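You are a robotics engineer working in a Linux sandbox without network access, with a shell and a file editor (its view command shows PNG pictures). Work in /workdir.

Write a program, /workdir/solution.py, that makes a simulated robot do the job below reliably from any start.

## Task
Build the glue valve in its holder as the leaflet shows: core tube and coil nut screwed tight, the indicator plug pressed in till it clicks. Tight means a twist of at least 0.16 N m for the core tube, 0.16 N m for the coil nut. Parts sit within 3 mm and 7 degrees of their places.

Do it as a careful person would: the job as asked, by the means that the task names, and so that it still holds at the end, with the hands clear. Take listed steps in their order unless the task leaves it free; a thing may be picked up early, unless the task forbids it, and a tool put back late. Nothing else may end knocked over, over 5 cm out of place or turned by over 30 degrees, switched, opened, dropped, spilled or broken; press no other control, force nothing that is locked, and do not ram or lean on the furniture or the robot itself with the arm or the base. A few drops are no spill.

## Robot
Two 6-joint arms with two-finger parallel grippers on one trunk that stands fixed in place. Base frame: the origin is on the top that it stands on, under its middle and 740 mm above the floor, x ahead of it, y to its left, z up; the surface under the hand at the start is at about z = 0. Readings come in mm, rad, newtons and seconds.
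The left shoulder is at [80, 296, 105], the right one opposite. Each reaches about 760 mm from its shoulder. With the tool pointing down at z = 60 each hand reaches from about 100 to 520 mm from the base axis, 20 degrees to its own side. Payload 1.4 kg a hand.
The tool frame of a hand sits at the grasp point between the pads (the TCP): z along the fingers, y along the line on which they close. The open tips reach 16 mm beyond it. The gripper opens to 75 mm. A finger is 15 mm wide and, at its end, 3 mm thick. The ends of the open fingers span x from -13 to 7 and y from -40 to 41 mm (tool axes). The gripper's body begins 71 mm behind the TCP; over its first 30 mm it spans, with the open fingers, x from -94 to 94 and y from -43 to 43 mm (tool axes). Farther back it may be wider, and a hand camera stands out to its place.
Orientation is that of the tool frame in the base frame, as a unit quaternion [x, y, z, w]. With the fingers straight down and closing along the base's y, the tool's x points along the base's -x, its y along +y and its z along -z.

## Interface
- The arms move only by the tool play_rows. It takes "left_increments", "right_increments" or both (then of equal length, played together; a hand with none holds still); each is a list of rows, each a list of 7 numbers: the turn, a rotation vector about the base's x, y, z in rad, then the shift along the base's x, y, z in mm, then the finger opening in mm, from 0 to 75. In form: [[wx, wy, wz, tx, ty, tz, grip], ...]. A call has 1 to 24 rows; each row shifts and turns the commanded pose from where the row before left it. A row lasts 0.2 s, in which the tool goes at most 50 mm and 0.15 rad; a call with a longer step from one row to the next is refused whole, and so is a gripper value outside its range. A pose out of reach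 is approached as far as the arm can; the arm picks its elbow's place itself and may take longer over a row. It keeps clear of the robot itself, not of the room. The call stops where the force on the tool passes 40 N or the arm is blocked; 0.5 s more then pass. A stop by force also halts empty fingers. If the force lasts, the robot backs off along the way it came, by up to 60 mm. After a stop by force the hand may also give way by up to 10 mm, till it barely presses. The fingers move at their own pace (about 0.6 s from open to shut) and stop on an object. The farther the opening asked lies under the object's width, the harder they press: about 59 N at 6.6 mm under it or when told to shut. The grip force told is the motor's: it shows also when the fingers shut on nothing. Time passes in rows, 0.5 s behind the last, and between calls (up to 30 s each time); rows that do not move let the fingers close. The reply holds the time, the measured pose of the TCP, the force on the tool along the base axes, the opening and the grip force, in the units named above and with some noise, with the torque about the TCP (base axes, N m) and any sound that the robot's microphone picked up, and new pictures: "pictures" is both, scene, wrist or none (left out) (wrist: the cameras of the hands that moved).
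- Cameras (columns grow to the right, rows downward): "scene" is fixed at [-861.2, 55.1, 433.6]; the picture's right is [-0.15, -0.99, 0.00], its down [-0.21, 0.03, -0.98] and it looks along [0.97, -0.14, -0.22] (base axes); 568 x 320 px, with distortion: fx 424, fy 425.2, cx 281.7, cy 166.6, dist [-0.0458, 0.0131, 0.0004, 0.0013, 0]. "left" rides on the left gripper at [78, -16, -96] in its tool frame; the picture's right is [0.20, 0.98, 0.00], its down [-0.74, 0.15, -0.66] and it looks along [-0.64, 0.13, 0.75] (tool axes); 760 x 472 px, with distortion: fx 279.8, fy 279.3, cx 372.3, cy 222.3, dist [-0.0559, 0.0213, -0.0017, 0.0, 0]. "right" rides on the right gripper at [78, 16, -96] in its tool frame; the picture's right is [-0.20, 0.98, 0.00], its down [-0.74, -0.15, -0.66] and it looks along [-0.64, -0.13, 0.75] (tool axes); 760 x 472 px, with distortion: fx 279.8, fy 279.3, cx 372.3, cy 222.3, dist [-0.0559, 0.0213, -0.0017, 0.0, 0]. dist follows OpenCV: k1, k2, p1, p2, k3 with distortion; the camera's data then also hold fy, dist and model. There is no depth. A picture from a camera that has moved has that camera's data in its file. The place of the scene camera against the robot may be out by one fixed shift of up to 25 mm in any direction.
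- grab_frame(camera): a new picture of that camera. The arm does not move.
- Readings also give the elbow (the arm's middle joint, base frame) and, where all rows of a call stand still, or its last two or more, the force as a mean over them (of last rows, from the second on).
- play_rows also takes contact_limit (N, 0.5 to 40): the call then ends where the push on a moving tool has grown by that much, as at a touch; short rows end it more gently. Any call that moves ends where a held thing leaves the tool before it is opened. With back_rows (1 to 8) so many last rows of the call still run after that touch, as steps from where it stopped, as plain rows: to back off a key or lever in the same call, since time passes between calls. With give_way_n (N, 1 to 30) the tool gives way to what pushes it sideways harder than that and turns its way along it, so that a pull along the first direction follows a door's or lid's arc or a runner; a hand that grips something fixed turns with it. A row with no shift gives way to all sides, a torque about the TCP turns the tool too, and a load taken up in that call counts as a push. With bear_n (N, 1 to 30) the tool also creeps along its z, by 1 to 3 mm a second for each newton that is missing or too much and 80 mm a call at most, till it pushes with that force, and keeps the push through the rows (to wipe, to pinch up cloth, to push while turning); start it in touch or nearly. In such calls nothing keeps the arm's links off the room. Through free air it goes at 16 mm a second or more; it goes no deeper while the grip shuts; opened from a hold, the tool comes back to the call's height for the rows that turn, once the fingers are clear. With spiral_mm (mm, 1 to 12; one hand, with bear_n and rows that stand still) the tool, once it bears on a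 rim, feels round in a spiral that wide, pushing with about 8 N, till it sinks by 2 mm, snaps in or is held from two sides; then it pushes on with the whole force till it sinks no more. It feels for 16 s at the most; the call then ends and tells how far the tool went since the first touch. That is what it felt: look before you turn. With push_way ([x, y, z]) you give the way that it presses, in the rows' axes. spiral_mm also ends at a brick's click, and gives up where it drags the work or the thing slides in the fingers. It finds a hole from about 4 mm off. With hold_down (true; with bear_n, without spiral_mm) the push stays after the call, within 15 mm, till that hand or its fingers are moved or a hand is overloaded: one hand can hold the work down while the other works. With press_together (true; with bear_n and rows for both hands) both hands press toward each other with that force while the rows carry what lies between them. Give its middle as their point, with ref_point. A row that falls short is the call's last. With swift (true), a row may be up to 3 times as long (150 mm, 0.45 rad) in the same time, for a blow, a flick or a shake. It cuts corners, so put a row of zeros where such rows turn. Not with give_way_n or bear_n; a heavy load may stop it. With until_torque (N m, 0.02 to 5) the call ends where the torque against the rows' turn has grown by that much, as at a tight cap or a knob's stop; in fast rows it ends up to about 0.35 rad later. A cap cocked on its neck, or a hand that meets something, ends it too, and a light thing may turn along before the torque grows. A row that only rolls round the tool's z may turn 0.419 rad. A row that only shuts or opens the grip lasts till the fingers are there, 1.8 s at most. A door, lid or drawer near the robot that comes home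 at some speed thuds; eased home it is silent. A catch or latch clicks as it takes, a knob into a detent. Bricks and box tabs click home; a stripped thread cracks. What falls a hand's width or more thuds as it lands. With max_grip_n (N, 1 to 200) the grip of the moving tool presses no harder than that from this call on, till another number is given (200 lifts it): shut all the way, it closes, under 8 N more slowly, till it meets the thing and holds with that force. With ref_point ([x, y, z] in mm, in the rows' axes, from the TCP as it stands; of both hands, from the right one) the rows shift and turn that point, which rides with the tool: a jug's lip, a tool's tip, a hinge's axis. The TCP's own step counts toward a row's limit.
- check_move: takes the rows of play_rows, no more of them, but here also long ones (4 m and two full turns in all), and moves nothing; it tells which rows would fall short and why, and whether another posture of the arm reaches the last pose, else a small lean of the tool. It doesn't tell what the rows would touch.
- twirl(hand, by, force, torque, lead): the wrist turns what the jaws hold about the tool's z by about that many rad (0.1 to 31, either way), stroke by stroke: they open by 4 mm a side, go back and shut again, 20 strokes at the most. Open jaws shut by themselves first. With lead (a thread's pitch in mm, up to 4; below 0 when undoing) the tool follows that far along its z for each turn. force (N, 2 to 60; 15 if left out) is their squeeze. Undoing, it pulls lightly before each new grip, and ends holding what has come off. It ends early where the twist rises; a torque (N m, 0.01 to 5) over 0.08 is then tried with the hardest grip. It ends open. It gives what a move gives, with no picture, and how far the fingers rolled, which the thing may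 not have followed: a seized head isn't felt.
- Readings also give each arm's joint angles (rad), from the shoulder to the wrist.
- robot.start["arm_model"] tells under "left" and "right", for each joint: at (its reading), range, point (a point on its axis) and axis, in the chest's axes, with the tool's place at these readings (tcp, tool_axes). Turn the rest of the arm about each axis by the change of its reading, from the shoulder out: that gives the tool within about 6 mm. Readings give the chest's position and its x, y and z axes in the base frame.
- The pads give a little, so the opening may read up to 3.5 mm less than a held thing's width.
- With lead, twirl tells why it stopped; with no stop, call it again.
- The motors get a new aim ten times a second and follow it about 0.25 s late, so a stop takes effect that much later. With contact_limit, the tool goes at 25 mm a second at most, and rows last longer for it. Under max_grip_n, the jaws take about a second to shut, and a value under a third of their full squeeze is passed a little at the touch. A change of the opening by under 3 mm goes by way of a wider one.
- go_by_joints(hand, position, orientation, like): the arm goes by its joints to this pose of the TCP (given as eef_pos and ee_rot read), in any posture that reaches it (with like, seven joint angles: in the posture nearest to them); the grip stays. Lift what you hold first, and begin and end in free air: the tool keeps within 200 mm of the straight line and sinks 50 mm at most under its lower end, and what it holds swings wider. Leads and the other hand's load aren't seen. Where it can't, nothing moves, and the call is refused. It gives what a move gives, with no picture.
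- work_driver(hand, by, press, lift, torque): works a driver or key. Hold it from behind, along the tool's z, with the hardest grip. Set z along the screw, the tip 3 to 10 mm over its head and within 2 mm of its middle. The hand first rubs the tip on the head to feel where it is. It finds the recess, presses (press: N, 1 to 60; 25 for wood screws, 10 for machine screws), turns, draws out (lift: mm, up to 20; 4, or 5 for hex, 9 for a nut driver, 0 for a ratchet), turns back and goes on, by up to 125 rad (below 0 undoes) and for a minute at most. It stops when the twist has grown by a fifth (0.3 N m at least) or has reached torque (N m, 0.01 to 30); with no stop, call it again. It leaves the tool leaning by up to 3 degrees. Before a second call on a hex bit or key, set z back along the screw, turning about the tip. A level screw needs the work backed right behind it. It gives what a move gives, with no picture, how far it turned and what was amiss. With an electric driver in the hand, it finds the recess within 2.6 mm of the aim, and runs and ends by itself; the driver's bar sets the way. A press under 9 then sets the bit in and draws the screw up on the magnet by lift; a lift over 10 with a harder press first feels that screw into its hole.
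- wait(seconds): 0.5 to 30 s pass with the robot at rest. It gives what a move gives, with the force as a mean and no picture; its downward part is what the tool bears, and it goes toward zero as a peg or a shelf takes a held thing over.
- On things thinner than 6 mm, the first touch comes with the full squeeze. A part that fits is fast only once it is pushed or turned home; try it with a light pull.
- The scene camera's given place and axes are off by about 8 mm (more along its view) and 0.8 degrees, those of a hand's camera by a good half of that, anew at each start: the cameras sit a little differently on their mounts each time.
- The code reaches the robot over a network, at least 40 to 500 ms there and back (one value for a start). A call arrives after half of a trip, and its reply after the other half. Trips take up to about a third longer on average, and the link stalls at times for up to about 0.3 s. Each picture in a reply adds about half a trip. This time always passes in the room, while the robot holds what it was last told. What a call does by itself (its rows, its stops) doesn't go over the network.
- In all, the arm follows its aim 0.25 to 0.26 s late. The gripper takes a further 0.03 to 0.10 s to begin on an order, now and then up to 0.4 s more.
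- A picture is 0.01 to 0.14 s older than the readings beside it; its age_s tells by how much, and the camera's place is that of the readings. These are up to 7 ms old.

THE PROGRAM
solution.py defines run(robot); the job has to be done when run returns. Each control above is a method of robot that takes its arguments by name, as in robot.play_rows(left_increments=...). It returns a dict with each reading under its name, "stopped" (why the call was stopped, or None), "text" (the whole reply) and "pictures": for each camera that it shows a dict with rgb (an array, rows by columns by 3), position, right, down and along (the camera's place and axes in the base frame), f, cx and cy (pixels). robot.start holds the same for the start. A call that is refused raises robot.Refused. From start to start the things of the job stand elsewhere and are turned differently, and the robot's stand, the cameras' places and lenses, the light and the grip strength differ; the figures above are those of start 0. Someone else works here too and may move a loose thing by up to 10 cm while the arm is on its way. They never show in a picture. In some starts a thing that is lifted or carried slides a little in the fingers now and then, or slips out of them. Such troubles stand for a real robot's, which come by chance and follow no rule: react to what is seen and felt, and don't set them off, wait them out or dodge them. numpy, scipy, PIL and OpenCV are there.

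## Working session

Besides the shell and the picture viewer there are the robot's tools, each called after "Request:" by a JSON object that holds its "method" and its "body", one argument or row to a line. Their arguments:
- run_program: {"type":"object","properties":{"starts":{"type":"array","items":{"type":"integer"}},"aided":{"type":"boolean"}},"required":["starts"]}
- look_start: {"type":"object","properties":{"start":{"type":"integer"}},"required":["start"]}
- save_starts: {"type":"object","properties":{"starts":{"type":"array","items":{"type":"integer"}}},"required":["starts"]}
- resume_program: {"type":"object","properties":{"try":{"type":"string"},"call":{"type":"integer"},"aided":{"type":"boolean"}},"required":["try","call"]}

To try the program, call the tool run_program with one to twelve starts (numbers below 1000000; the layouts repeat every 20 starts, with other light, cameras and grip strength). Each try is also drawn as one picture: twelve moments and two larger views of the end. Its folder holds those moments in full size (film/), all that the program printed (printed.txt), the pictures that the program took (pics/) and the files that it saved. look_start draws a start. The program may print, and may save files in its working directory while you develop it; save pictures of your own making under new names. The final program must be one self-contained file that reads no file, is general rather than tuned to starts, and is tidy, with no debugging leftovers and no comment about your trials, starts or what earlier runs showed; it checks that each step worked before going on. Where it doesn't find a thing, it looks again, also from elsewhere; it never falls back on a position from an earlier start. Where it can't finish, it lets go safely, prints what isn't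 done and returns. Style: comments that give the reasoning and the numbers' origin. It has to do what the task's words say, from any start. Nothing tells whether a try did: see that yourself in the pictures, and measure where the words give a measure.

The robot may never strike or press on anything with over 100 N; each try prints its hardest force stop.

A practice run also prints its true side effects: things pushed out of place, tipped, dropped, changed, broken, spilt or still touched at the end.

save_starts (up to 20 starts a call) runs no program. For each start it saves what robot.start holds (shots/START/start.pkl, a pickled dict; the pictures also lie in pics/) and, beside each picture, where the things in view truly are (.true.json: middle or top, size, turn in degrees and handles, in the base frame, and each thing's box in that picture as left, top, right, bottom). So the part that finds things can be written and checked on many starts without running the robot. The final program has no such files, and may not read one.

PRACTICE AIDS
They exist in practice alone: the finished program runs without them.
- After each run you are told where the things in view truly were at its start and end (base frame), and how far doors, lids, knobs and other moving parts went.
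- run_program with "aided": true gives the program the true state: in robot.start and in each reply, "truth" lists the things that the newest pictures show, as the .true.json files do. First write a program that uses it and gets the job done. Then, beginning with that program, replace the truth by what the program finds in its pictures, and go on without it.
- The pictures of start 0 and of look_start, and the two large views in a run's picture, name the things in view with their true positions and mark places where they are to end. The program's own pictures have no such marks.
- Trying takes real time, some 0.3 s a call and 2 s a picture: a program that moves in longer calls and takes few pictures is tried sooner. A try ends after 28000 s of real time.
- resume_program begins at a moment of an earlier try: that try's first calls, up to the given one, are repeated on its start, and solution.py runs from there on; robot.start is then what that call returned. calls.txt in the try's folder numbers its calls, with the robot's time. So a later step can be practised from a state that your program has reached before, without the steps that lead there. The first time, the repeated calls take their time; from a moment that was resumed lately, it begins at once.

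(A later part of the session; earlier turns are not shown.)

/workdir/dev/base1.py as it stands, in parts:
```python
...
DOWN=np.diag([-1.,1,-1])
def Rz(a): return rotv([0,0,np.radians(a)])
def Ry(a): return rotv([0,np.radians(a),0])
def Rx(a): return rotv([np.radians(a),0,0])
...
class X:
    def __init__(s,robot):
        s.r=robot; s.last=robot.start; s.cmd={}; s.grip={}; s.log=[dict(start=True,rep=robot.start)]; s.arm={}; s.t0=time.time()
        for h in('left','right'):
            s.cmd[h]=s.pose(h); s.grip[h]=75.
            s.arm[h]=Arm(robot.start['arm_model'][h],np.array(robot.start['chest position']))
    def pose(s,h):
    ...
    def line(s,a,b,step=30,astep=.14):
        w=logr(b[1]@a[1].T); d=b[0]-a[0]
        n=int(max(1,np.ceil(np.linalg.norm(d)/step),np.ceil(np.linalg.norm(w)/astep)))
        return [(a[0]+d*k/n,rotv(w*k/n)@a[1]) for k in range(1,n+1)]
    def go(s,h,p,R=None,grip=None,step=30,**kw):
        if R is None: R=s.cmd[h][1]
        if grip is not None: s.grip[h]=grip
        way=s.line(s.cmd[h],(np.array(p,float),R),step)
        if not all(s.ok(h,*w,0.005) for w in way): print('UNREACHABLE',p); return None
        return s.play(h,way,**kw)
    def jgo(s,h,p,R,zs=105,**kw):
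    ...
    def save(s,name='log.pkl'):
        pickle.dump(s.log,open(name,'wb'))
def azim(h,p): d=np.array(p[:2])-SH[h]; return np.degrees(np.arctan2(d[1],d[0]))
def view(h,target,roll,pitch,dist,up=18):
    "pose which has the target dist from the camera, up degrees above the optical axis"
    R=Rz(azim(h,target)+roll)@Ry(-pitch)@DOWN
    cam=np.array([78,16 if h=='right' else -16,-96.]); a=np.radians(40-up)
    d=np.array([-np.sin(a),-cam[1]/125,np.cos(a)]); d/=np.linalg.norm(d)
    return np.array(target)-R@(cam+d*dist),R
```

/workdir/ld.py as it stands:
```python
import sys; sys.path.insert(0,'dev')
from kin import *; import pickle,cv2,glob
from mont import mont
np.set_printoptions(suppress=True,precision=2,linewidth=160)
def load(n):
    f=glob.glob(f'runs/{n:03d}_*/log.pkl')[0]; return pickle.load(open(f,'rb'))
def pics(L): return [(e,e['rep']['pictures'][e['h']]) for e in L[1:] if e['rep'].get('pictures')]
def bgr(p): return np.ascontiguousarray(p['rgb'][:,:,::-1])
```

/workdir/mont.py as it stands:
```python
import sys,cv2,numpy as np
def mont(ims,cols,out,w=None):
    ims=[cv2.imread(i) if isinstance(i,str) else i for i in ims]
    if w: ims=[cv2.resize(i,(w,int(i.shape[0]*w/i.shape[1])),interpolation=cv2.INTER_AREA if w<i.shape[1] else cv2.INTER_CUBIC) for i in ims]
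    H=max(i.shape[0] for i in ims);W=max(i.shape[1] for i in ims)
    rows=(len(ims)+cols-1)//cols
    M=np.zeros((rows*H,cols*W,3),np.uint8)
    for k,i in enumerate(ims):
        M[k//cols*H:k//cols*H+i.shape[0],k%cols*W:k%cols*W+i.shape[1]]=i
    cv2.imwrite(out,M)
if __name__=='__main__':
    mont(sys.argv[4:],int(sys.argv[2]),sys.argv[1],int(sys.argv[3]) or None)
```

View /workdir/v/a.png

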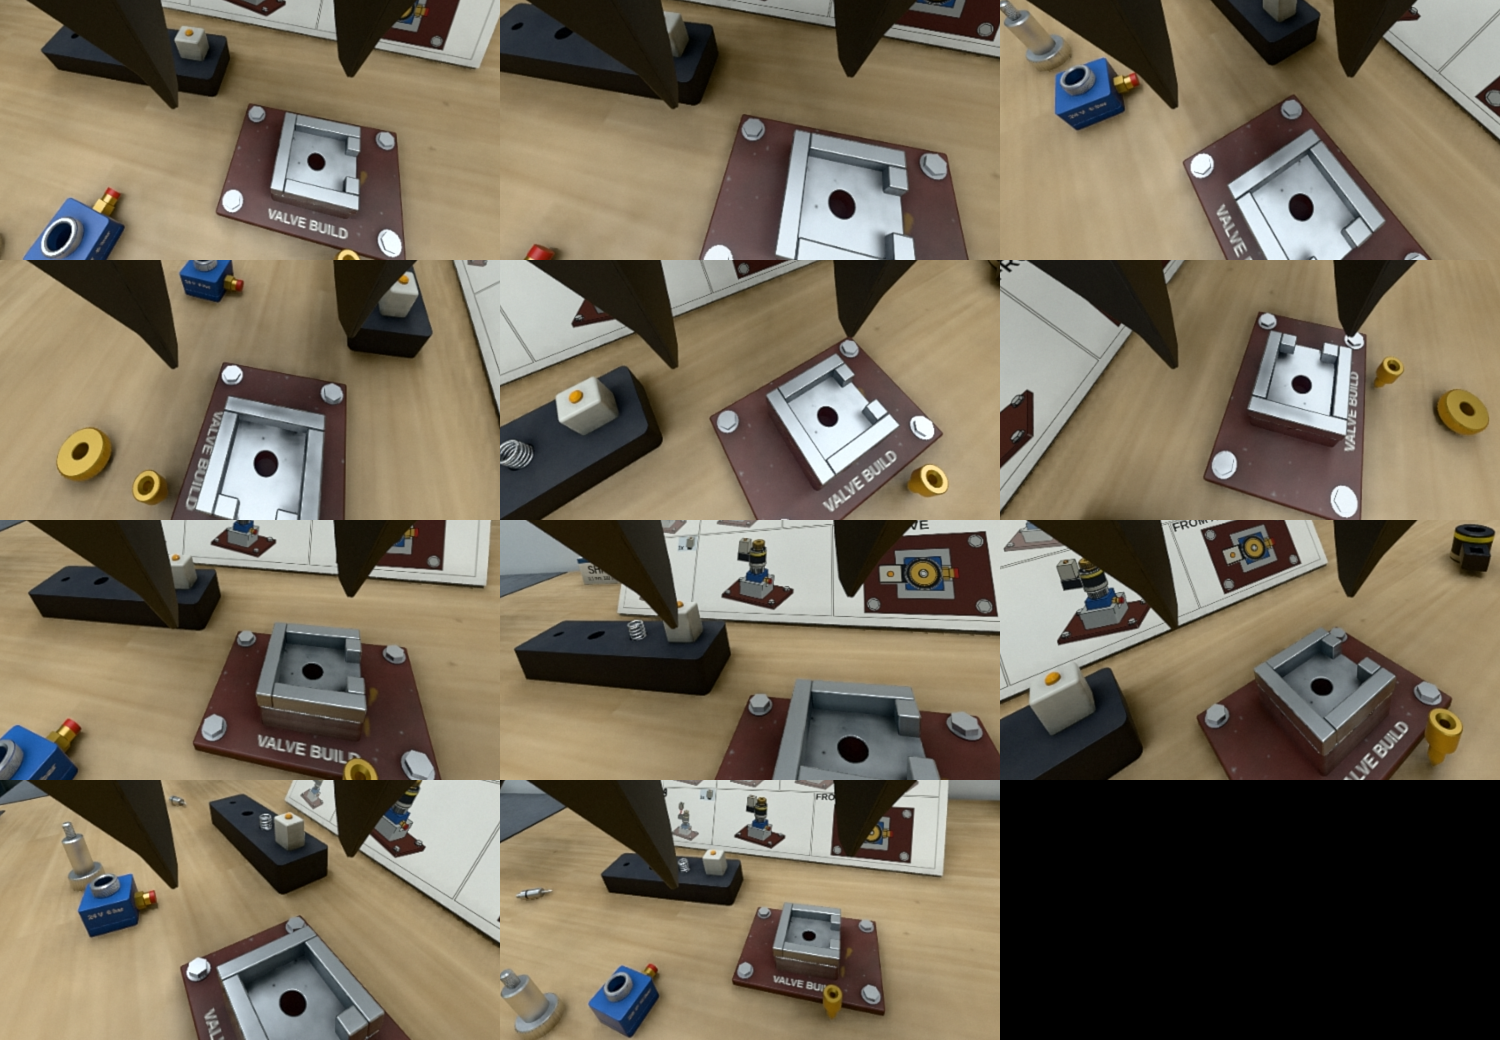

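View /workdir/v/b.png

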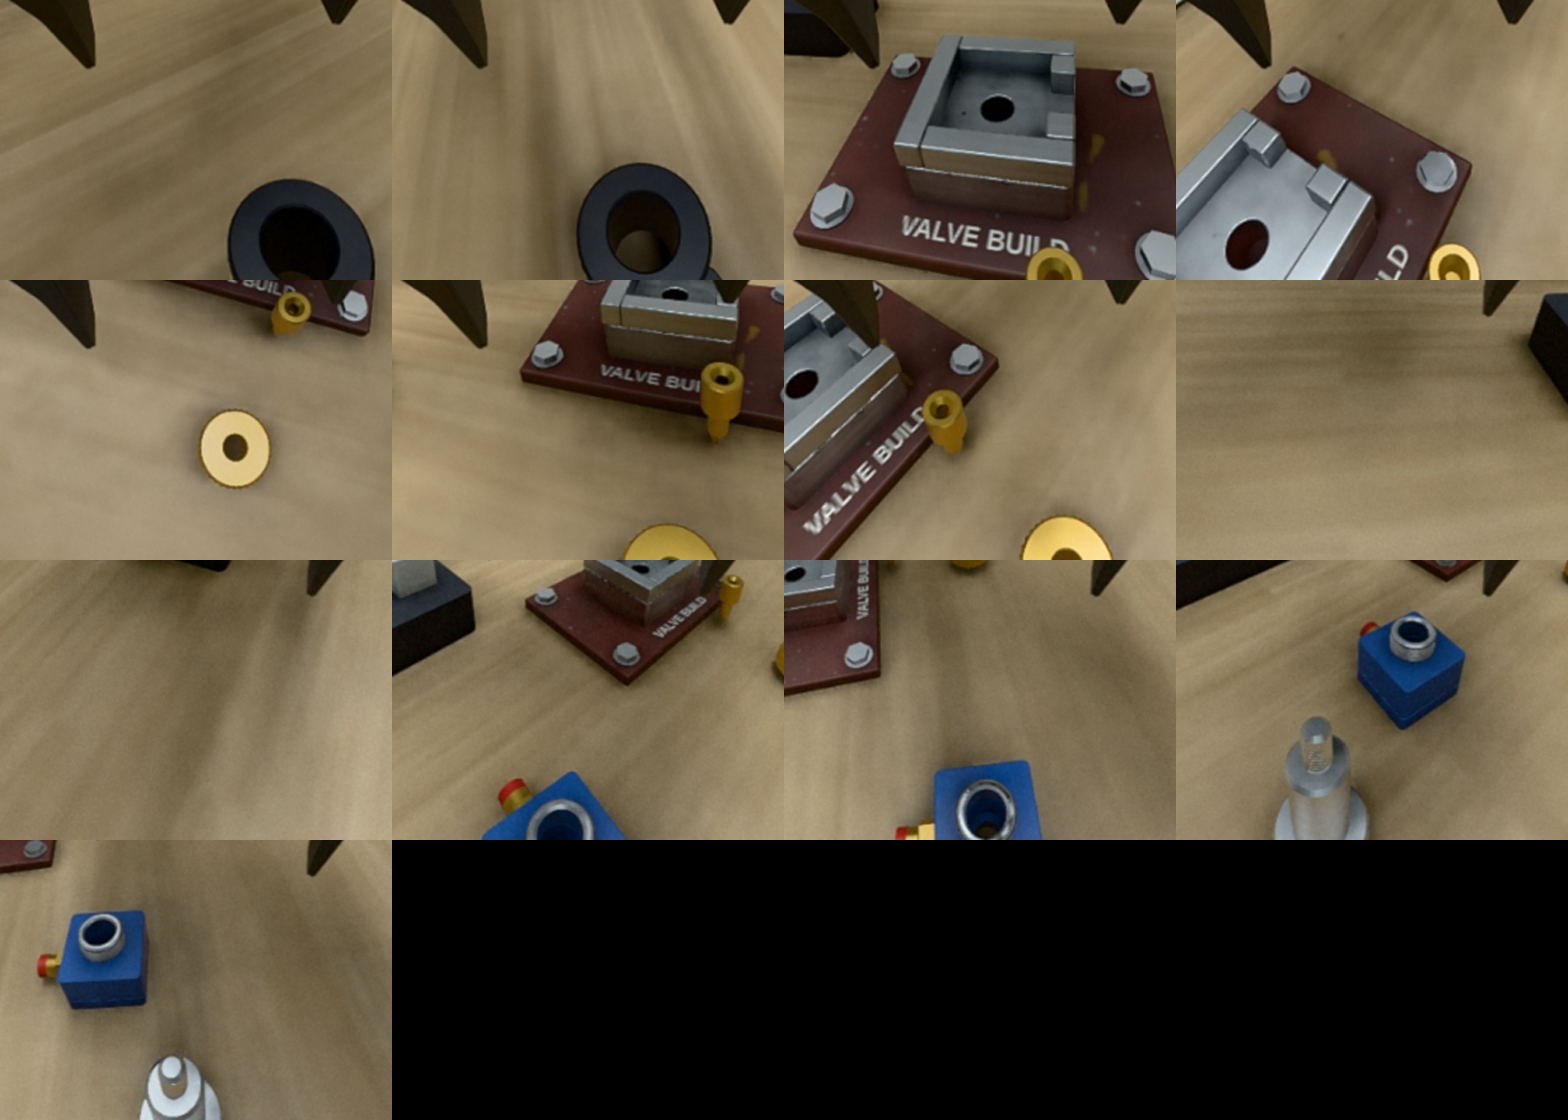

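```bash
cd /workdir && cat >> ld.py <<'E'
def zoom(p,x0,y0,x1,y1,k=4,grid=20,gamma=1.0):
    im=bgr(p) if isinstance(p,dict) else p
    im=cv2.resize(im[y0:y1,x0:x1],None,fx=k,fy=k,interpolation=cv2.INTER_CUBIC)
    if gamma!=1: im=(255*(im/255.)**gamma).astype(np.uint8)
    if grid:
        for x in range(-(-x0//grid)*grid,x1,grid):
            X=int((x-x0+.5)*k); cv2.line(im,(X,0),(X,8),(0,255,0),1); cv2.putText(im,str(x),(X-12,20),0,.4,(0,255,0),1)
            for y in range(-(-y0//grid)*grid,y1,grid): cv2.circle(im,(X,int((y-y0+.5)*k)),1,(0,255,0),-1)
        for y in range(-(-y0//grid)*grid,y1,grid):
            Y=int((y-y0+.5)*k); cv2.putText(im,str(y),(0,Y+4),0,.4,(0,255,0),1)
    return im
E
python3 -c "
from ld import *
P=pics(load(4))
mont([zoom(P[0][1],210,0,430,170),zoom(P[8][1],160,0,440,170)],1,'v/a.png')
"
```

```text
(no output)
```

View /workdir/v/a.png

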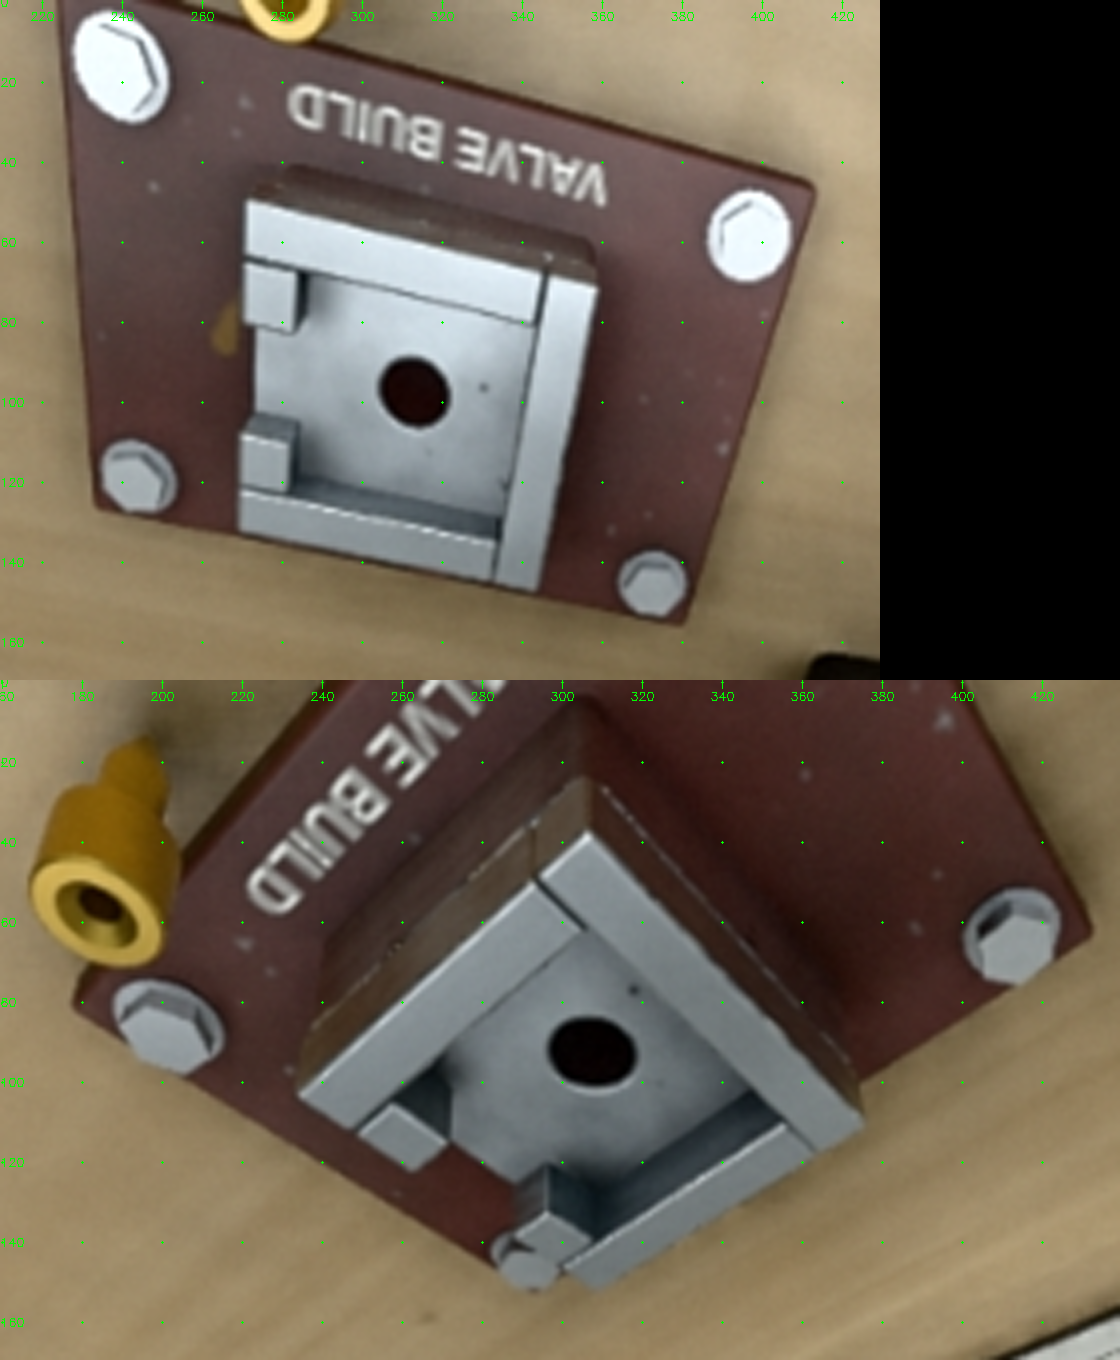

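```bash
cd /workdir && cat > dev/geo.py <<'E'
import numpy as np, cv2
from scipy.spatial.transform import Rotation
from scipy.spatial import ConvexHull

def rot(v):
    v=np.asarray(v,float); a=np.sqrt(v@v)
    if a<1e-12: return np.eye(3)
    k=v/a; K=np.array([[0,-k[2],k[1]],[k[2],0,-k[0]],[-k[1],k[0],0]])
    return np.eye(3)+np.sin(a)*K+(1-np.cos(a))*K@K
def rotvec(R): return Rotation.from_matrix(R[:3,:3]).as_rotvec()
def pose(p=(0,0,0),R=np.eye(3)):
    T=np.eye(4); T[:3,:3]=R; T[:3,3]=p; return T
def inv(T): return pose(-T[:3,:3].T@T[:3,3],T[:3,:3].T)
def apply(T,P): return np.asarray(P,float)@T[:3,:3].T+T[:3,3]
def unit(v): return v/np.maximum(np.linalg.norm(v,axis=-1,keepdims=True),1e-12)
def rz(d): return rot([0,0,np.radians(d)])
def ry(d): return rot([0,np.radians(d),0])
def rx(d): return rot([np.radians(d),0,0])
def nudge(T,d): return pose(T[:3,3]+d[:3],rot(d[3:])@T[:3,:3])

class Lathe:
    def __init__(s,profile,paint,T=np.eye(4),mute=()):
        s.pr=np.array(profile,float); s.paint=paint; s.T=T; s.Ti=inv(T); s.mute=mute
    def edges(s,eye,gap):
        e=apply(s.Ti,eye); P=[];D=[]
        for i,(r,z) in enumerate(s.pr):
            if r>.5 and i not in s.mute:
                a=np.linspace(0,2*np.pi,max(8,int(2*np.pi*r/gap)),endpoint=False)
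                c,n=np.cos(a),np.sin(a)
                P.append(np.c_[r*c,r*n,z+0*a]); D.append(np.c_[-n,c,0*a])
        rho,az=np.hypot(e[0],e[1]),np.arctan2(e[1],e[0])
        for (r0,z0),(r1,z1) in zip(s.pr,s.pr[1:]):
            if z1-z0<.9: continue
            c=(r0+(r1-r0)*(e[2]-z0)/(z1-z0))/max(rho,1e-6)
            if abs(c)>=1: continue
            n=max(1,int((z1-z0)/gap)); t=(np.arange(n)+.5)/n
            for a in az+np.arccos(c)*np.array([1,-1]):
                A=np.array([r0*np.cos(a),r0*np.sin(a),z0]); B=np.array([r1*np.cos(a),r1*np.sin(a),z1])
                P.append(A+t[:,None]*(B-A)); D.append(np.tile(unit(B-A),(n,1)))
        if not P: return np.zeros((0,3)),np.zeros((0,3))
        return apply(s.T,np.vstack(P)),np.vstack(D)@s.T[:3,:3].T
    def hit(s,eye,rays):
        e=apply(s.Ti,eye); d=rays@s.T[:3,:3]
        r0,z0=s.pr[:-1].T[:,:,None]; r1,z1=s.pr[1:].T[:,:,None]
        dz=np.where(z1==z0,1e-3,z1-z0); k=(r1-r0)/dz
        u=r0+k*(e[2]-z0); w=k*d[:,2]
        a=d[:,0]**2+d[:,1]**2-w*w; b=d[:,:2]@e[:2]-u*w; c=e[:2]@e[:2]-u*u
        disc=b*b-a*c; root=np.sqrt(np.maximum(disc,0)); best=np.full(len(d),np.inf)
        with np.errstate(all='ignore'):
            for t in((-b-root)/a,(-b+root)/a):
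                f=(e[2]+t*d[:,2]-z0)/dz
                best=np.minimum(best,np.where((disc>0)&(f>=0)&(f<=1)&(t>0),t,np.inf).min(0))
        return best

class Hull:
    def __init__(s,corners,paint,mute=False):
        s.V=np.array(corners,float); s.paint=paint; h=ConvexHull(s.V); s.eq=h.equations; s.E=[]
        for f,(tri,nb) in enumerate(zip(h.simplices,h.neighbors)):
            for k in range(3):
                if nb[k]>f and s.eq[f,:3]@s.eq[nb[k],:3]<.999 and not mute: s.E.append((tri[(k+1)%3],tri[(k+2)%3]))
    def edges(s,eye,gap):
        P=[np.zeros((0,3))];D=[np.zeros((0,3))]
        for i,j in s.E:
            d=s.V[j]-s.V[i]; L=np.linalg.norm(d); n=int(L/gap)
            if n: P.append(s.V[i]+((np.arange(n)+.5)/n)[:,None]*d); D.append(np.tile(d/L,(n,1)))
        return np.vstack(P),np.vstack(D)
    def hit(s,eye,rays):
        out=s.eq[:,:3]@eye+s.eq[:,3]; rate=rays@s.eq[:,:3].T
        t=-out/np.where(rate==0,1e-12,rate)
        near=np.where(rate<0,t,-np.inf).max(1); far=np.where(rate>=0,t,np.inf).min(1)
        return np.where((near<far)&(near>0),near,np.inf)
def box(x,y,z,paint,**k): return Hull([(a,b,c) for a in x for b in y for c in z],paint,**k)

class View:
    def __init__(s,pic):
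        s.K=np.array([[pic['f'],0,pic['cx']],[0,pic.get('fy',pic['f']),pic['cy']],[0,0,1]])
        h,w=pic['rgb'].shape[:2]; s.size=np.array([w,h])
        m=cv2.initUndistortRectifyMap(s.K,np.array(pic.get('dist',np.zeros(5)),float),None,s.K,(w,h),cv2.CV_32FC1)
        s.rgb=cv2.remap(pic['rgb'],*m,cv2.INTER_CUBIC,borderMode=cv2.BORDER_REPLICATE)
        s.T=pose(pic['position'],Rotation.from_matrix(np.array([pic['right'],pic['down'],pic['along']]).T).as_matrix())
        lab=cv2.cvtColor(s.rgb.astype(np.float32)/255,cv2.COLOR_RGB2Lab)
        s.lab=cv2.GaussianBlur(lab,(0,0),.6)
    def pixels(s,P):
        C=apply(inv(s.T),P); return (C/np.maximum(C[...,2:],1))@s.K[:2].T
    def rays(s,uv):
        uv=np.asarray(uv,float)
        return unit(np.concatenate([(uv-s.K[:2,2])/s.K.diagonal()[:2],np.ones_like(uv[...,:1])],-1))@s.T[:3,:3].T
    def at_height(s,uv,z):
        d=s.rays(uv); return s.T[:3,3]+d*((z-s.T[2,3])/d[...,2:])
    def sample(s,img,uv):
        uv=uv.astype(np.float32); return cv2.remap(img,uv[...,0],uv[...,1],cv2.INTER_LINEAR,borderMode=cv2.BORDER_REPLICATE)

def first_hit(things,eye,rays):
    best=np.full(len(rays),np.inf)
    for model,T in things:
        e=apply(inv(T),eye); d=rays@T[:3,:3]
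        for s in model: best=np.minimum(best,s.hit(e,d))
    return best
def outline(view,model,T,others=(),spacing=3.):
    eye=view.T[:3,3]; gap=spacing*np.linalg.norm(eye-T[:3,3])/view.K[0,0]
    E=[s.edges(apply(inv(T),eye),gap) for s in model]
    P=np.vstack([e[0] for e in E]); D=np.vstack([e[1] for e in E])
    W=apply(T,P); dist=np.linalg.norm(W-eye,axis=1); uv=view.pixels(W)
    ok=((uv>3)&(uv<view.size-4)).all(1)
    ok[ok]=first_hit([(model,T),*others],eye,unit(W[ok]-eye))>dist[ok]-.4
    return P[ok],D[ok]
def normals(view,T,P,D):
    uv=view.pixels(apply(T,P)); t=unit(view.pixels(apply(T,P+.1*D))-uv)
    return uv,np.c_[-t[:,1],t[:,0]]
def profile(view,uv,n,reach):
    s=np.arange(-reach-1,reach+1.01,.5); t=np.c_[n[:,1],-n[:,0]]
    at=uv[:,None]+s[:,None]*n[:,None]
    c=sum(view.sample(view.lab,at+k*t[:,None]) for k in(-1,0,1))/3
    return s[1:-1],np.linalg.norm(c[:,2:]-c[:,:-2],axis=2)
def match(view,uv,n,reach):
    s,g=profile(view,uv,n,reach)
    a,b,c=g[:,:-2],g[:,1:-1],g[:,2:]
    peak=(b>=a)&(b>c)
    off=s[1:-1]+.25*(a-c)/np.minimum(a-2*b+c,-1e-6)
    merit=np.where(peak,b/(b+4)*np.exp(-.5*(off/(reach*.6))**2),0)
    k=merit.argmax(1); i=np.arange(len(k))
    return np.where(peak[i,k],off[i,k],0),np.where(peak[i,k],b[i,k]**2/(b[i,k]**2+9),0)
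def jac(view,T,P,n):
    W=apply(T,P); C=apply(inv(view.T),W); m=n*view.K.diagonal()[:2]
    g=np.c_[m,-(m*C[:,:2]).sum(1)/C[:,2]]/C[:,2:]@view.T[:3,:3].T
    return np.c_[g,np.cross(W-T[:3,3],g)]
def fit(views,model,T0,sigma,others=(),reaches=(6,4,3,2,1.5,1.5),T=None):
    T=T0.copy() if T is None else T; prior=np.diag(1/np.r_[sigma[:3],np.radians(sigma[3:])]**2)
    for reach in reaches:
        rows=[]
        for v in views:
            P,D=outline(v,model,T,others)
            if len(P)<4: continue
            uv,n=normals(v,T,P,D); off,w=match(v,uv,n,reach); rows.append((jac(v,T,P,n),off,w))
        if not rows: return T,0,prior
        A,off,w=[np.concatenate(x) for x in zip(*rows)]
        d=np.zeros(6); d0=np.r_[T[:3,3]-T0[:3,3],rotvec(T@inv(T0))]
        for _ in range(5):
            r=off-A@d; k=w/(1+(r/(reach*.35))**2)**2
            H=(A*k[:,None]).T@A+prior; d=np.linalg.solve(H,A.T@(k*off)-prior@d0)
        T=nudge(T,d)
    return T,float((w*np.exp(-.5*(r/.6)**2)).mean()),H
def draw(view,things,k=4,pad=12,others=(),size=None):
    U=[view.pixels(apply(T,outline(view,m,T,[t for j,t in enumerate(things) if j!=i]+list(others))[0])) for i,(m,T) in enumerate(things)]
    u=np.vstack(U)
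    if not len(u): u=np.array([[0,0],view.size])
    lo=np.maximum(u.min(0)-pad,0).astype(int); hi=np.minimum(u.max(0)+pad,view.size).astype(int)
    if size: k=size/(hi-lo).max()
    im=cv2.resize(view.rgb[lo[1]:hi[1],lo[0]:hi[0],::-1],None,fx=k,fy=k,interpolation=cv2.INTER_CUBIC)
    for uu,c in zip(U,[(0,255,0),(255,0,255),(0,255,255),(255,255,0),(0,0,255)]*3):
        for p in (uu-lo+.5)*k-.5: cv2.circle(im,(int(round(p[0]*4)),int(round(p[1]*4))),3,c,-1,cv2.LINE_AA,2)
    return cv2.rotate(im,cv2.ROTATE_180)
E
cat > t2.py <<'E'
from ld import *; from geo import *
from scipy.optimize import least_squares
P=pics(load(4)); V=[P[0][1],P[8][1]]
def pts(g):
    a,b,c,zp,zf,zt,e,f,bx,by=g
    return [[((-a,-b,zp),(413,47)),((-a,b,zp),(380.5,156)),((a,b,zp),(233,126.5)),((c,-c,zt),(271,49.5)),((-c,-c,zt),(358.5,71)),((-c,c,zt),(343.5,147.5)),((c,c,zt),(269.5,131.5)),((0,0,zf),(313,97.5)),((-bx,-by,zp+1),(397,58.5)),((-bx,by,zp+1),(372.5,145)),((bx,by,zp+1),(244,118.5)),((bx,-by,zp+1),(239.5,16)),((-e,-e,zt),(343,80.5)),((-e,e,zt),(334,135.5)),((e,-f,zt),(283.5,82.5)),((e,f,zt),(282.5,110))],
    [((-a,b,zp),(432.5,62.5)),((a,-b,zp),(177.5,80.5)),((-c,-c,zt),(306.5,38)),((c,-c,zt),(234,103)),((-c,c,zt),(375.5,111)),((c,c,zt),(308.5,151)),((0,0,zf),(307.5,92.5)),((-e,-e,zt),(306,61.5)),((-e,e,zt),(356,110.5)),((e,-f,zt),(271.5,115)),((e,f,zt),(296.5,132.5)),((-c,-c,zp),(305,3)),((-c,-c,zf),(305.5,23.5))]]
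H0=pose([385,-150,0],rz(-90))
def res(x):
    r=[(x[6]-18.6)*100,(x[3]-8)*100]
    for i,(p,L) in enumerate(zip(V,pts(x[:10]))):
        v=VV[i]; T=inv(v.T)@nudge(H0,x[10+6*i:16+6*i])
        uv=cv2.projectPoints(np.array([l[0] for l in L]),rotvec(T),T[:3,3].copy(),v.K,np.array(p['dist']))[0][:,0]
        r+=list((uv-[l[1] for l in L]).ravel())
    return np.array(r)
VV=[View(p) for p in V]
s=least_squares(res,np.r_[55,45,26,8,25,35,18.6,9,45,35,np.zeros(12)])
print(s.x[:10],s.fun.std()); print(s.x[10:].reshape(2,6)*[1,1,1,57,57,57])
E
python3 t2.py
```

```text
[61.19 43.13 26.23  8.   26.01 37.12 18.6   8.97 52.07 33.91] 0.47785408038170607
[[-24.97 -32.7    4.85  -1.79   0.55  -0.5 ]
 [-23.63 -16.18  -2.77  -0.71   0.95  -0.77]]
```

```bash
cd /workdir && cat >> dev/geo.py <<'E'

def search(view,model,T,reach=25,others=()):
    """shift in the picture that puts the outline on edges"""
    P,D=outline(view,model,T,others,4.)
    if len(P)<8: return T,0
    uv,n=normals(view,T,P,D)
    if not hasattr(view,'edge'):
        gx=cv2.Sobel(view.lab,cv2.CV_32F,1,0)/8; gy=cv2.Sobel(view.lab,cv2.CV_32F,0,1)/8
        xx,xy,yy=(gx*gx).sum(2),(gx*gy).sum(2),(gy*gy).sum(2)
        view.edge=cv2.GaussianBlur(np.dstack([xx-yy,2*xy])/(xx+yy+9)[...,None],(0,0),1.)
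    s=np.arange(-reach,reach+1); sh=np.stack(np.meshgrid(s,s),-1).reshape(-1,2)
    e=view.sample(view.edge,uv[None]+sh[:,None])
    sc=(e[...,0]*(n[:,0]**2-n[:,1]**2)+e[...,1]*2*n[:,0]*n[:,1]).mean(1)
    b=sc.argmax(); c=apply(T,P).mean(0); eye=view.T[:3,3]
    r=view.rays(view.pixels(c)+sh[b]); Rm=rot(np.cross(unit(c-eye),r))
    return pose(T[:3,3]+eye+Rm@(c-eye)-c,T[:3,:3]),sc[b]
E
cat > t3.py <<'E'
from ld import *; from geo import *
from scipy.optimize import least_squares
def holder(g):
    a,b,c,zp,zf,zt,e,f,bx,by,rw,hw,rh=g
    M=[box((-a,a),(-b,b),(0,zp),'plate'),box((-c,c),(-c,c),(zp,zf),'steel'),box((-c,-e),(-c,c),(zf,zt),'steel')]
    for s in(1,-1):
        M+=[box((-e,c),(s*e,s*c),(zf,zt),'steel'),box((e,c),(s*f,s*e),(zf,zt),'steel')]
        for u in(1,-1): M+=[Lathe([(rw,zp),(rw,zp+hw),(0,zp+hw)],'steel',pose((u*bx,s*by,0)),mute=(0,)),Lathe([(4.6,zp+hw),(4.6,zp+hw+4),(0,zp+hw+4)],'steel',pose((u*bx,s*by,0)),mute=(0,1))]
    M+=[Lathe([(rh,zf+.1),(0,zf+.1)],'plate')]
    return M
if __name__=='__main__':
    g=np.array([61.2,43.1,26.2,8,26,37.1,18.6,9,52,33.9,6.3,1.2,5.5])
    P=pics(load(4)); ims=[]; keep=[]
    for e,p in P:
        v=View(p); T0=pose([361,-170,0],rz(-90.5)); M=holder(g)
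        best=max((search(v,M,nudge(T0,np.r_[0,0,dz,0,0,dy]),36) for dz in(-8,0,8) for dy in(-.04,0,.04)),key=lambda x:x[1])
        T,q,H=fit([v],M,best[0],[20,20,20,5,5,5])
        print(e['tag'],round(best[1],2),round(q,2),T[:3,3],np.degrees(rotvec(T@inv(T0))),np.sqrt(np.diag(np.linalg.inv(H)))*[1,1,1,57,57,57])
        if q>.35: ims.append(draw(v,[(M,T)],size=400)); keep.append((p,T))
    mont(ims[:12],4,'v/a.png'); pickle.dump(keep,open('v/hold.pkl','wb'))
E
time python3 t3.py
```

```text
holder 0.54 0.65 [ 359.46 -182.29    6.62] [-1.98  0.51 -0.06] [0.1  0.08 0.24 0.17 0.18 0.11]
holder 0.6 0.71 [ 361.54 -180.19    6.08] [-1.69  0.68 -0.13] [0.1  0.06 0.18 0.11 0.15 0.09]
holder 0.43 0.74 [ 370.5  -187.39    7.67] [-1.8  -0.2   0.18] [0.09 0.1  0.22 0.17 0.15 0.11]
holder 0.19 0.32 [ 377.94 -179.82  -11.8 ] [1.83 1.26 0.68] [0.21 0.32 0.76 0.26 0.3  0.16]
holder 0.61 0.57 [ 359.3  -168.63    5.93] [-1.37  1.5  -0.45] [0.07 0.1  0.19 0.14 0.15 0.09]
holder 0.37 0.61 [ 368.04 -159.13    5.73] [-0.83  1.28 -0.24] [0.07 0.1  0.18 0.13 0.15 0.09]
holder 0.47 0.6 [ 360.3  -179.43   -1.1 ] [-1.58  0.34 -0.55] [0.13 0.06 0.16 0.12 0.14 0.1 ]
holder 0.42 0.51 [ 361.89 -179.16   -5.24] [-1.25  0.61 -0.85] [0.19 0.06 0.17 0.1  0.19 0.13]
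holder 0.35 0.5 [ 360.89 -164.96   -1.29] [-1.08  0.41  0.02] [0.12 0.12 0.18 0.11 0.13 0.1 ]
holder 0.36 0.61 [ 369.89 -189.98   -0.93] [-1.71  0.43 -0.57] [0.1  0.16 0.21 0.13 0.13 0.11]
holder 0.5 0.61 [ 359.26 -183.63   -1.88] [-1.58  0.17 -0.38] [0.32 0.11 0.37 0.24 0.28 0.17]
round coil 0 0 [ 361. -170.   -8.] [ 0.    0.   -2.29] [20.   20.   20.    4.97  4.97  4.97]
round coil 0 0 [ 361. -170.   -8.] [ 0.    0.   -2.29] [20.   20.   20.    4.97  4.97  4.97]
brass nozzle 0.49 0.54 [ 360.13 -176.51   -1.92] [-1.42  0.62 -0.54] [0.1  0.06 0.12 0.11 0.11 0.09]
brass nozzle 0.39 0.56 [ 364.36 -162.72    0.04] [-0.61  0.97 -0.24] [0.12 0.09 0.19 0.15 0.16 0.11]
coil nut 0.38 0.47 [ 360.66 -179.24    8.53] [-2.48  0.24  0.48] [0.16 0.08 0.21 0.17 0.23 0.12]
coil nut 0.4 0.51 [ 361.19 -180.24   -3.07] [-1.43  1.42 -0.28] [0.18 0.07 0.14 0.14 0.16 0.13]
coil nut 0.38 0.53 [ 363.49 -164.68   -1.77] [-1.49  0.64 -0.16] [0.14 0.05 0.15 0.1  0.15 0.08]
armature needle 0 0 [ 361. -170.   -8.] [ 0.    0.   -2.29] [20.   20.   20.    4.97  4.97  4.97]
armature needle 0.13 0.2 [ 383.49 -161.52   -2.64] [ 0.56 -2.12  2.23] [0.55 3.81 1.27 0.64 0.79 0.45]
valve body 0.26 0.33 [ 374.64 -161.5     3.27] [0.3  1.03 2.83] [0.4  0.5  0.41 0.26 0.34 0.25]
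valve body 0.41 0.45 [ 373.45 -165.23   -1.28] [0.4  0.93 2.43] [0.21 0.35 0.33 0.23 0.25 0.2 ]
core tube 0.25 0.43 [ 388.05 -168.97   -5.5 ] [-0.91  0.81  2.37] [0.86 1.11 0.65 0.32 0.37 0.41]
core tube 0.4 0.5 [ 376.52 -165.51   -4.89] [-0.11  0.71  2.32] [0.36 0.64 0.45 0.26 0.3  0.27]
real	0m12.791s
user	0m12.418s
sys	0m1.695s
```

View /workdir/v/a.png

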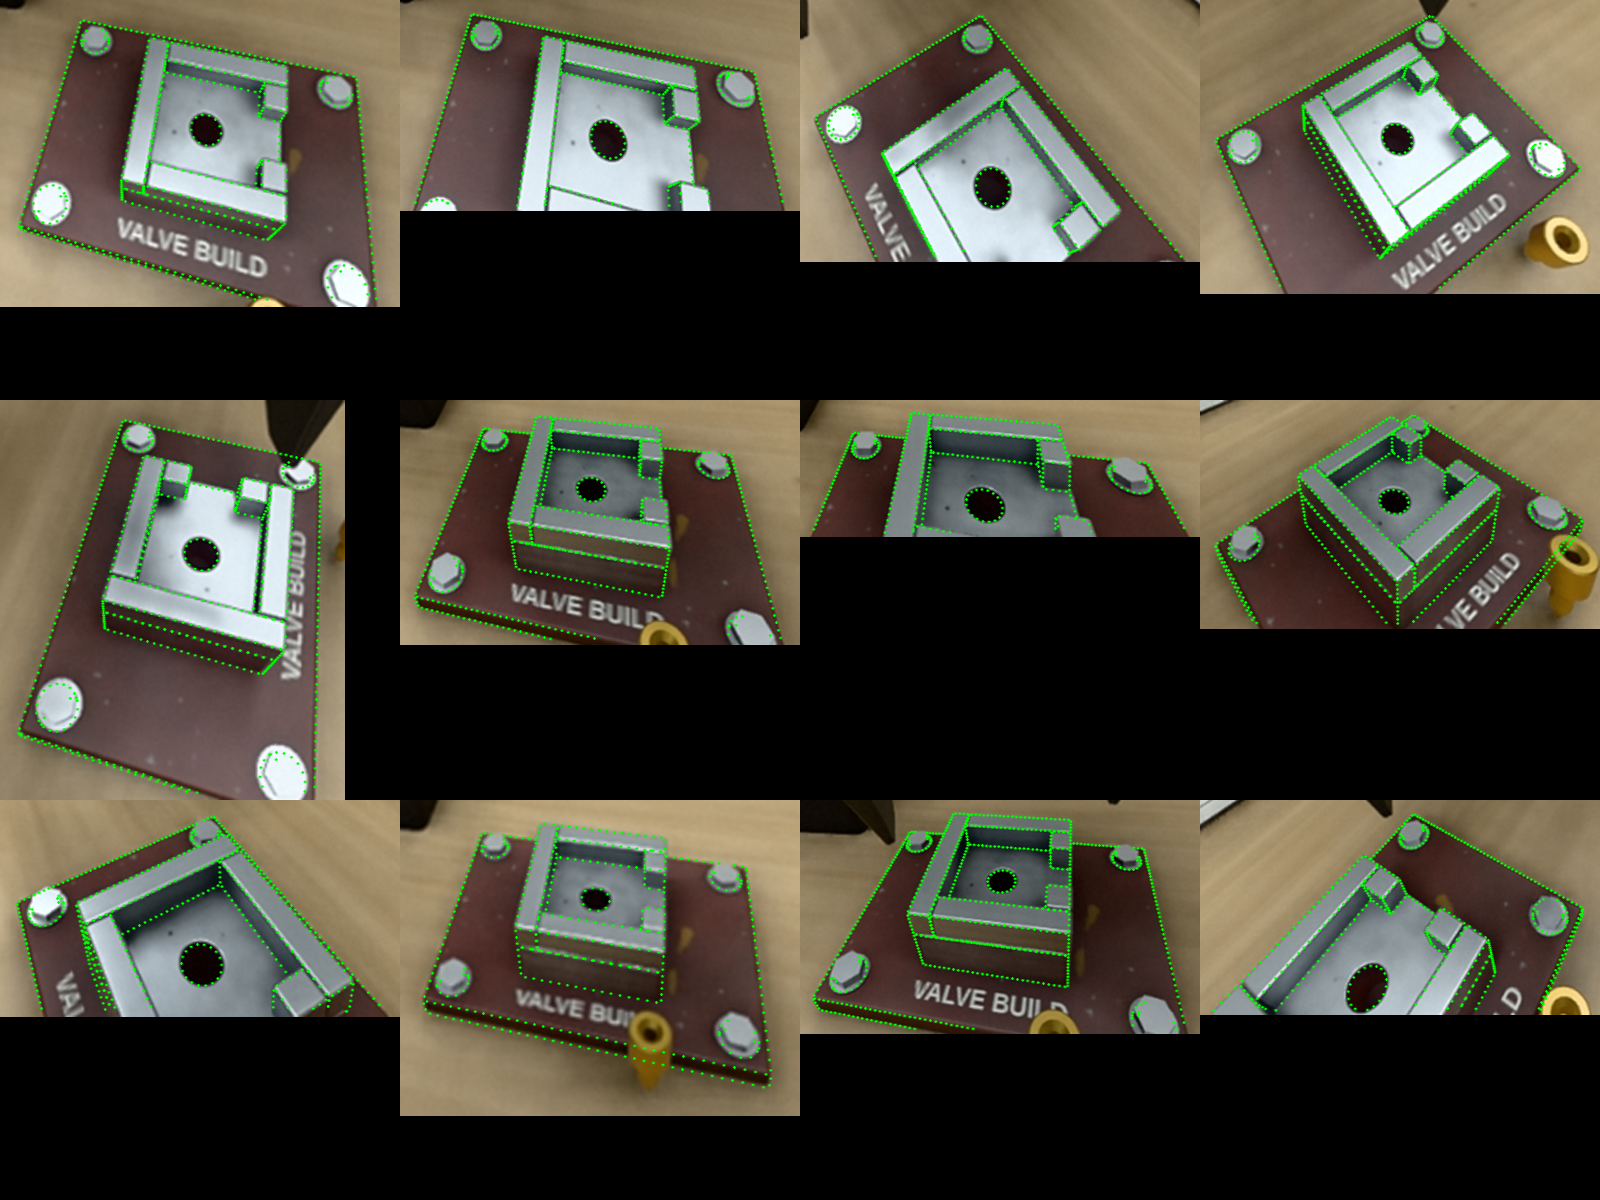

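```bash
cd /workdir && cat >> dev/geo.py <<'E'

def refine_shape(make,g,obs,fixed=(),iters=8,sig=(20,20,20,5,5,5),gs=1.,verbose=True,reaches=None):
    """obs: list of [view,T,others]; joint fit of shape and poses (development only)"""
    g=np.array(g,float); g0=g.copy(); n=len(g); T0=[o[1].copy() for o in obs]
    prior=np.diag(1/np.r_[sig[:3],np.radians(sig[3:])]**2)
    for it in range(iters):
        reach=reaches[it] if reaches else [3,3,2,2][it] if it<4 else 1.5
        M=make(g); Ms=[make(g+1e-4*np.eye(n)[k]) for k in range(n)]
        Gp=np.diag([1e6 if k in fixed else 1/gs**2 for k in range(n)]); S=Gp.copy(); b=-Gp@(g-g0); keep=[]; Q=[]
        for o,t0 in zip(obs,T0):
            v,T,others=o; eye=v.T[:3,3]; gap=2.003*np.linalg.norm(eye-T[:3,3])/v.K[0,0]
            def raw(M):
                E=[s.edges(apply(inv(T),eye),gap) for s in M]; return np.vstack([e[0] for e in E]),np.vstack([e[1] for e in E])
            P,D=raw(M); W=apply(T,P); uv=v.pixels(W); ok=((uv>3)&(uv<v.size-4)).all(1)
            ok&=first_hit([(M,T),*others],eye,unit(W-eye))>np.linalg.norm(W-eye,axis=1)-.4
            uv,nn=normals(v,T,P[ok],D[ok]); off,w=match(v,uv,nn,reach); A=jac(v,T,P[ok],nn); B=np.zeros((len(uv),n))
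            for k in range(n):
                Pk=raw(Ms[k])[0]
                if Pk.shape==P.shape: B[:,k]=((v.pixels(apply(T,Pk[ok]))-uv)*nn).sum(1)/1e-4
            B[np.abs(B)>50]=0
            Q.append((w*np.exp(-.5*(off/.6)**2)).mean())
            w=w/(1+(off/(reach*.45))**2)**2
            d0=np.r_[T[:3,3]-t0[:3,3],rotvec(T@inv(t0))]
            Hi=np.linalg.inv((A.T*w)@A+prior); C=(A.T*w)@B; a=A.T@(w*off)-prior@d0
            S+=(B.T*w)@B-C.T@Hi@C; b+=B.T@(w*off)-C.T@Hi@a; keep.append((Hi,C,a))
        dg=np.linalg.solve(S,b); g+=dg
        for o,(Hi,C,a) in zip(obs,keep): o[1]=nudge(o[1],Hi@(a-C@dg))
    if verbose: print('g',g.round(2),'\nsd',np.sqrt(np.diag(np.linalg.inv(S))).round(2),'\nq',np.round(Q,2))
    return g
E
cat > t4.py <<'E'
from t3 import *
obs=[[View(p),T,[]] for p,T in pickle.load(open('v/hold.pkl','rb'))]
g=np.array([61.2,43.1,26.2,8,26,37.1,18.6,9,52,33.9,6.3,1.2,5.5])
g=refine_shape(holder,g,obs,fixed=(0,),iters=14); print(g*60/g[0])
E
time python3 t4.py
cat dev/kin.py dev/base1.py > solution.py; cat >> solution.py <<'E'
def run(robot):
    x=X(robot); rng=np.random.default_rng(1)
    T={t['name']:np.array(t['centre']) for t in robot.start['truth']}
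    H=np.array([365,-172,20.])
    for h in('right','left'):
        # the fingers at several openings, against the bare table
        p,R=x.cmd[h]
        for g in(50,30,13,0,30,75): x.go(h,p,R,grip=g,hold=5,pictures='wrist',tag='fingers')
        n=0
        while n<(26 if h=='right' else 14):
            p=H+np.r_[rng.uniform(-190,60),rng.uniform(-200,200),0]; p[2]=rng.uniform(95,190)
            R=Rz(azim(h,p))@Ry(-rng.uniform(-12,35))@Rx(rng.uniform(-15,15))@Rz(rng.uniform(-105,105))@DOWN
            c=p+R@[78,16 if h=='right' else -16,-96]; d=R.T@(H-c); dist=np.linalg.norm(d); d/=dist
            el=np.degrees(np.arctan2(-d[0],d[2]))
            if not(12<el<32 and abs(d[1])<.55 and dist<300 and x.ok(h,p,R,.1) and c[2]>110): continue
            if h=='right' and p[1]>20: continue
            if x.jgo(h,p,R,pictures='wrist',hold=2,tag='holder',quiet=True): n+=1
        names=['round coil','brass nozzle','coil nut','indicator plug','return spring'] if h=='right' else ['valve body','core tube','armature needle','return spring']
        for nme in names:
            c=[t['centre'] for t in x.last['truth'] if t['name']==nme]
            if c: T[nme]=np.array(c[0])
            for roll,pitch,z in [(0,40,25),(-50,30,25),(50,30,25),(0,5,20)]:
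                p,R=view(h,T[nme],roll,pitch,125,12)
                p[2]=max(p[2],{'round coil':58,'brass nozzle':70,'coil nut':55,'indicator plug':82,'return spring':82,'valve body':70,'core tube':92,'armature needle':35}[nme])
                cam=p+R@[78,0,-96]
                if cam[2]<95 and nme not in('round coil','armature needle'): p[2]+=95-cam[2]
                x.jgo(h,p,R,pictures='wrist',hold=2,tag=nme,zs=115,quiet=True)
        x.jgo(h,[250,-400 if h=='right' else 400,130],DOWN)
    x.save()
E
```

```text
g [61.2  43.34 26.61  6.8  24.34 35.48 18.71  8.83 51.58 33.72  7.04  1.77  5.99] 
sd [0.   0.03 0.02 0.08 0.08 0.08 0.02 0.04 0.03 0.03 0.02 0.06 0.03] 
q [0.71 0.79 0.79 0.59 0.66 0.72 0.67 0.58 0.64 0.72 0.67 0.66 0.55 0.63 0.64 0.56 0.5  0.58]
[60.   42.49 26.09  6.67 23.86 34.79 18.35  8.66 50.57 33.06  6.91  1.74  5.87]
real	0m9.914s
user	0m9.826s
sys	0m0.191s
```

Request:
{"method": "run_program", "body": {
  "starts": [1],
  "aided": true
}}

```text
start 1: the program ran to its end; ended at 318 s after 89 calls; force stops 0; side effects: none; picture: runs/005_start1/film.png
truly, at the start (base frame, mm): valve body middle [300.0, -29.0, 18.0], turned -7.0 degrees; brass nozzle middle [322.0, -193.0, 17.0], turned -150.0 degrees; armature needle middle [388.0, 204.0, 6.0], turned -157.0 degrees; return spring middle [444.0, -7.0, 33.0], turned -88.0 degrees; round coil middle [396.0, -423.0, 18.0], turned -64.0 degrees; core tube middle [267.0, 41.0, 33.0], turned 31.0 degrees; coil nut middle [270.0, -185.0, 8.0], turned -136.0 degrees; indicator plug middle [446.0, -51.0, 39.0], turned -88.0 degrees; leaflet middle [613.0, -111.0, 133.0], turned -93.0 degrees; shim carton middle [680.0, 250.0, 26.0], turned -90.0 degrees; valve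 parts block middle [443.0, 15.0, 15.0], turned -88.0 degrees
truly, at the end (base frame, mm): valve body middle [300.0, -29.0, 18.0], turned -7.0 degrees; brass nozzle middle [322.0, -193.0, 17.0], turned -150.0 degrees; armature needle middle [388.0, 204.0, 6.0], turned -157.0 degrees; return spring middle [444.0, -7.0, 33.0], turned -88.0 degrees; round coil middle [396.0, -423.0, 18.0], turned -64.0 degrees; core tube middle [267.0, 41.0, 33.0], turned 31.0 degrees; coil nut middle [270.0, -185.0, 8.0], turned -136.0 degrees; indicator plug middle [446.0, -51.0, 39.0], turned -88.0 degrees; clogged element middle [365.0, -810.0, 32.0], turned -90.0 degrees; valve parts block middle [443.0, 15.0, 15.0], turned -88.0 degrees
fingers right cmd [ 397.6 -294.   124.9] err [0.  0.4 0. ] [ 0.12 -0.    0.11] F [0.2, -0.4, 1.0] None t 2.1 3
fingers right cmd [ 397.6 -294.   124.9] err [0.  0.5 0. ] [ 0.12 -0.    0.11] F [0.0, 0.1, -0.2] None t 4.5 6
fingers right cmd [ 397.6 -294.   124.9] err [0.  0.3 0. ] [ 0.12 -0.    0.11] F [-0.2, 0.0, 0.7] None t 6.9 9
fingers right cmd [ 397.6 -294.   124.9] err [0.  0.5 0. ] [ 0.12 -0.    0.11] F [0.3, -0.1, -0.4] None t 9.3 12
fingers right cmd [ 397.6 -294.   124.9] err [0.  0.5 0. ] [ 0.12 -0.    0.11] F [0.8, -0.5, 0.4] None t 11.8 14
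fingers right cmd [ 397.6 -294.   124.9] err [0.  0.4 0. ] [ 0.12 -0.    0.11] F [0.4, 0.2, -0.1] None t 14.4 17
UNREACHABLE indicator plug [461.65 -41.06  82.  ]
UNREACHABLE return spring [458.82   4.14  82.  ]
None right cmd [ 250. -400.  130.] err [4.  1.2 0.4] [ 0.57 -0.69  1.49] F [2.2, 0.0, 1.0] None t 196.7 180
fingers left cmd [397.6 294.2 117.3] err [ 0.2 -0.2  0.1] [0. 0. 0.] F [0.2, 0.3, 1.0] None t 199.0 182
fingers left cmd [397.6 294.2 117.3] err [ 0.2 -0.2  0.1] [0. 0. 0.] F [0.7, -0.1, 0.4] None t 201.4 184
fingers left cmd [397.6 294.2 117.3] err [ 0.2 -0.2  0.1] [0. 0. 0.] F [-0.4, 0.2, -0.5] None t 203.8 186
fingers left cmd [397.6 294.2 117.3] err [ 0.2 -0.2  0.1] [0. 0. 0.] F [1.0, -0.9, 0.4] None t 206.2 189
fingers left cmd [397.6 294.2 117.3] err [ 0.2 -0.2  0.1] [0. 0. 0.] F [-0.5, 0.0, -0.8] None t 208.6 191
fingers left cmd [397.6 294.2 117.3] err [ 0.2 -0.2  0.1] [0. 0. 0.] F [0.1, -0.9, -0.3] None t 211.0 193
UNREACHABLE return spring [458.56 -18.48  82.  ]
None left cmd [250. 400. 130.] err [3.6 1.9 1.2] [ 0.69 -0.11  0.69] F [2.3, -0.3, 0.8] None t 318.2 283
```

```bash
cd /workdir && python3 -c "
from ld import *; from geo import *
P=[(e,p) for e,p in pics(load(5)) if e['tag']=='fingers']
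print([e['rep'][e['h']+'_opening'] for e,p in P])
mont([zoom(View(P[i][1]).rgb[:,:,::-1].copy(),*b,k=2,gamma=.5,grid=40) for i,b in [(5,(150,160,680,420)),(11,(100,160,630,420))]]+[np.hstack([zoom(View(P[i][1]).rgb[:,:,::-1].copy(),250,160,515,420,k=2,gamma=.5,grid=40) for i in (2,3)])],1,'v/a.png')
"
```

```text
[50.0, 30.0, 13.0, 0.0, 30.0, 74.8, 50.0, 30.0, 13.0, 0.0, 30.0, 75.0]
```

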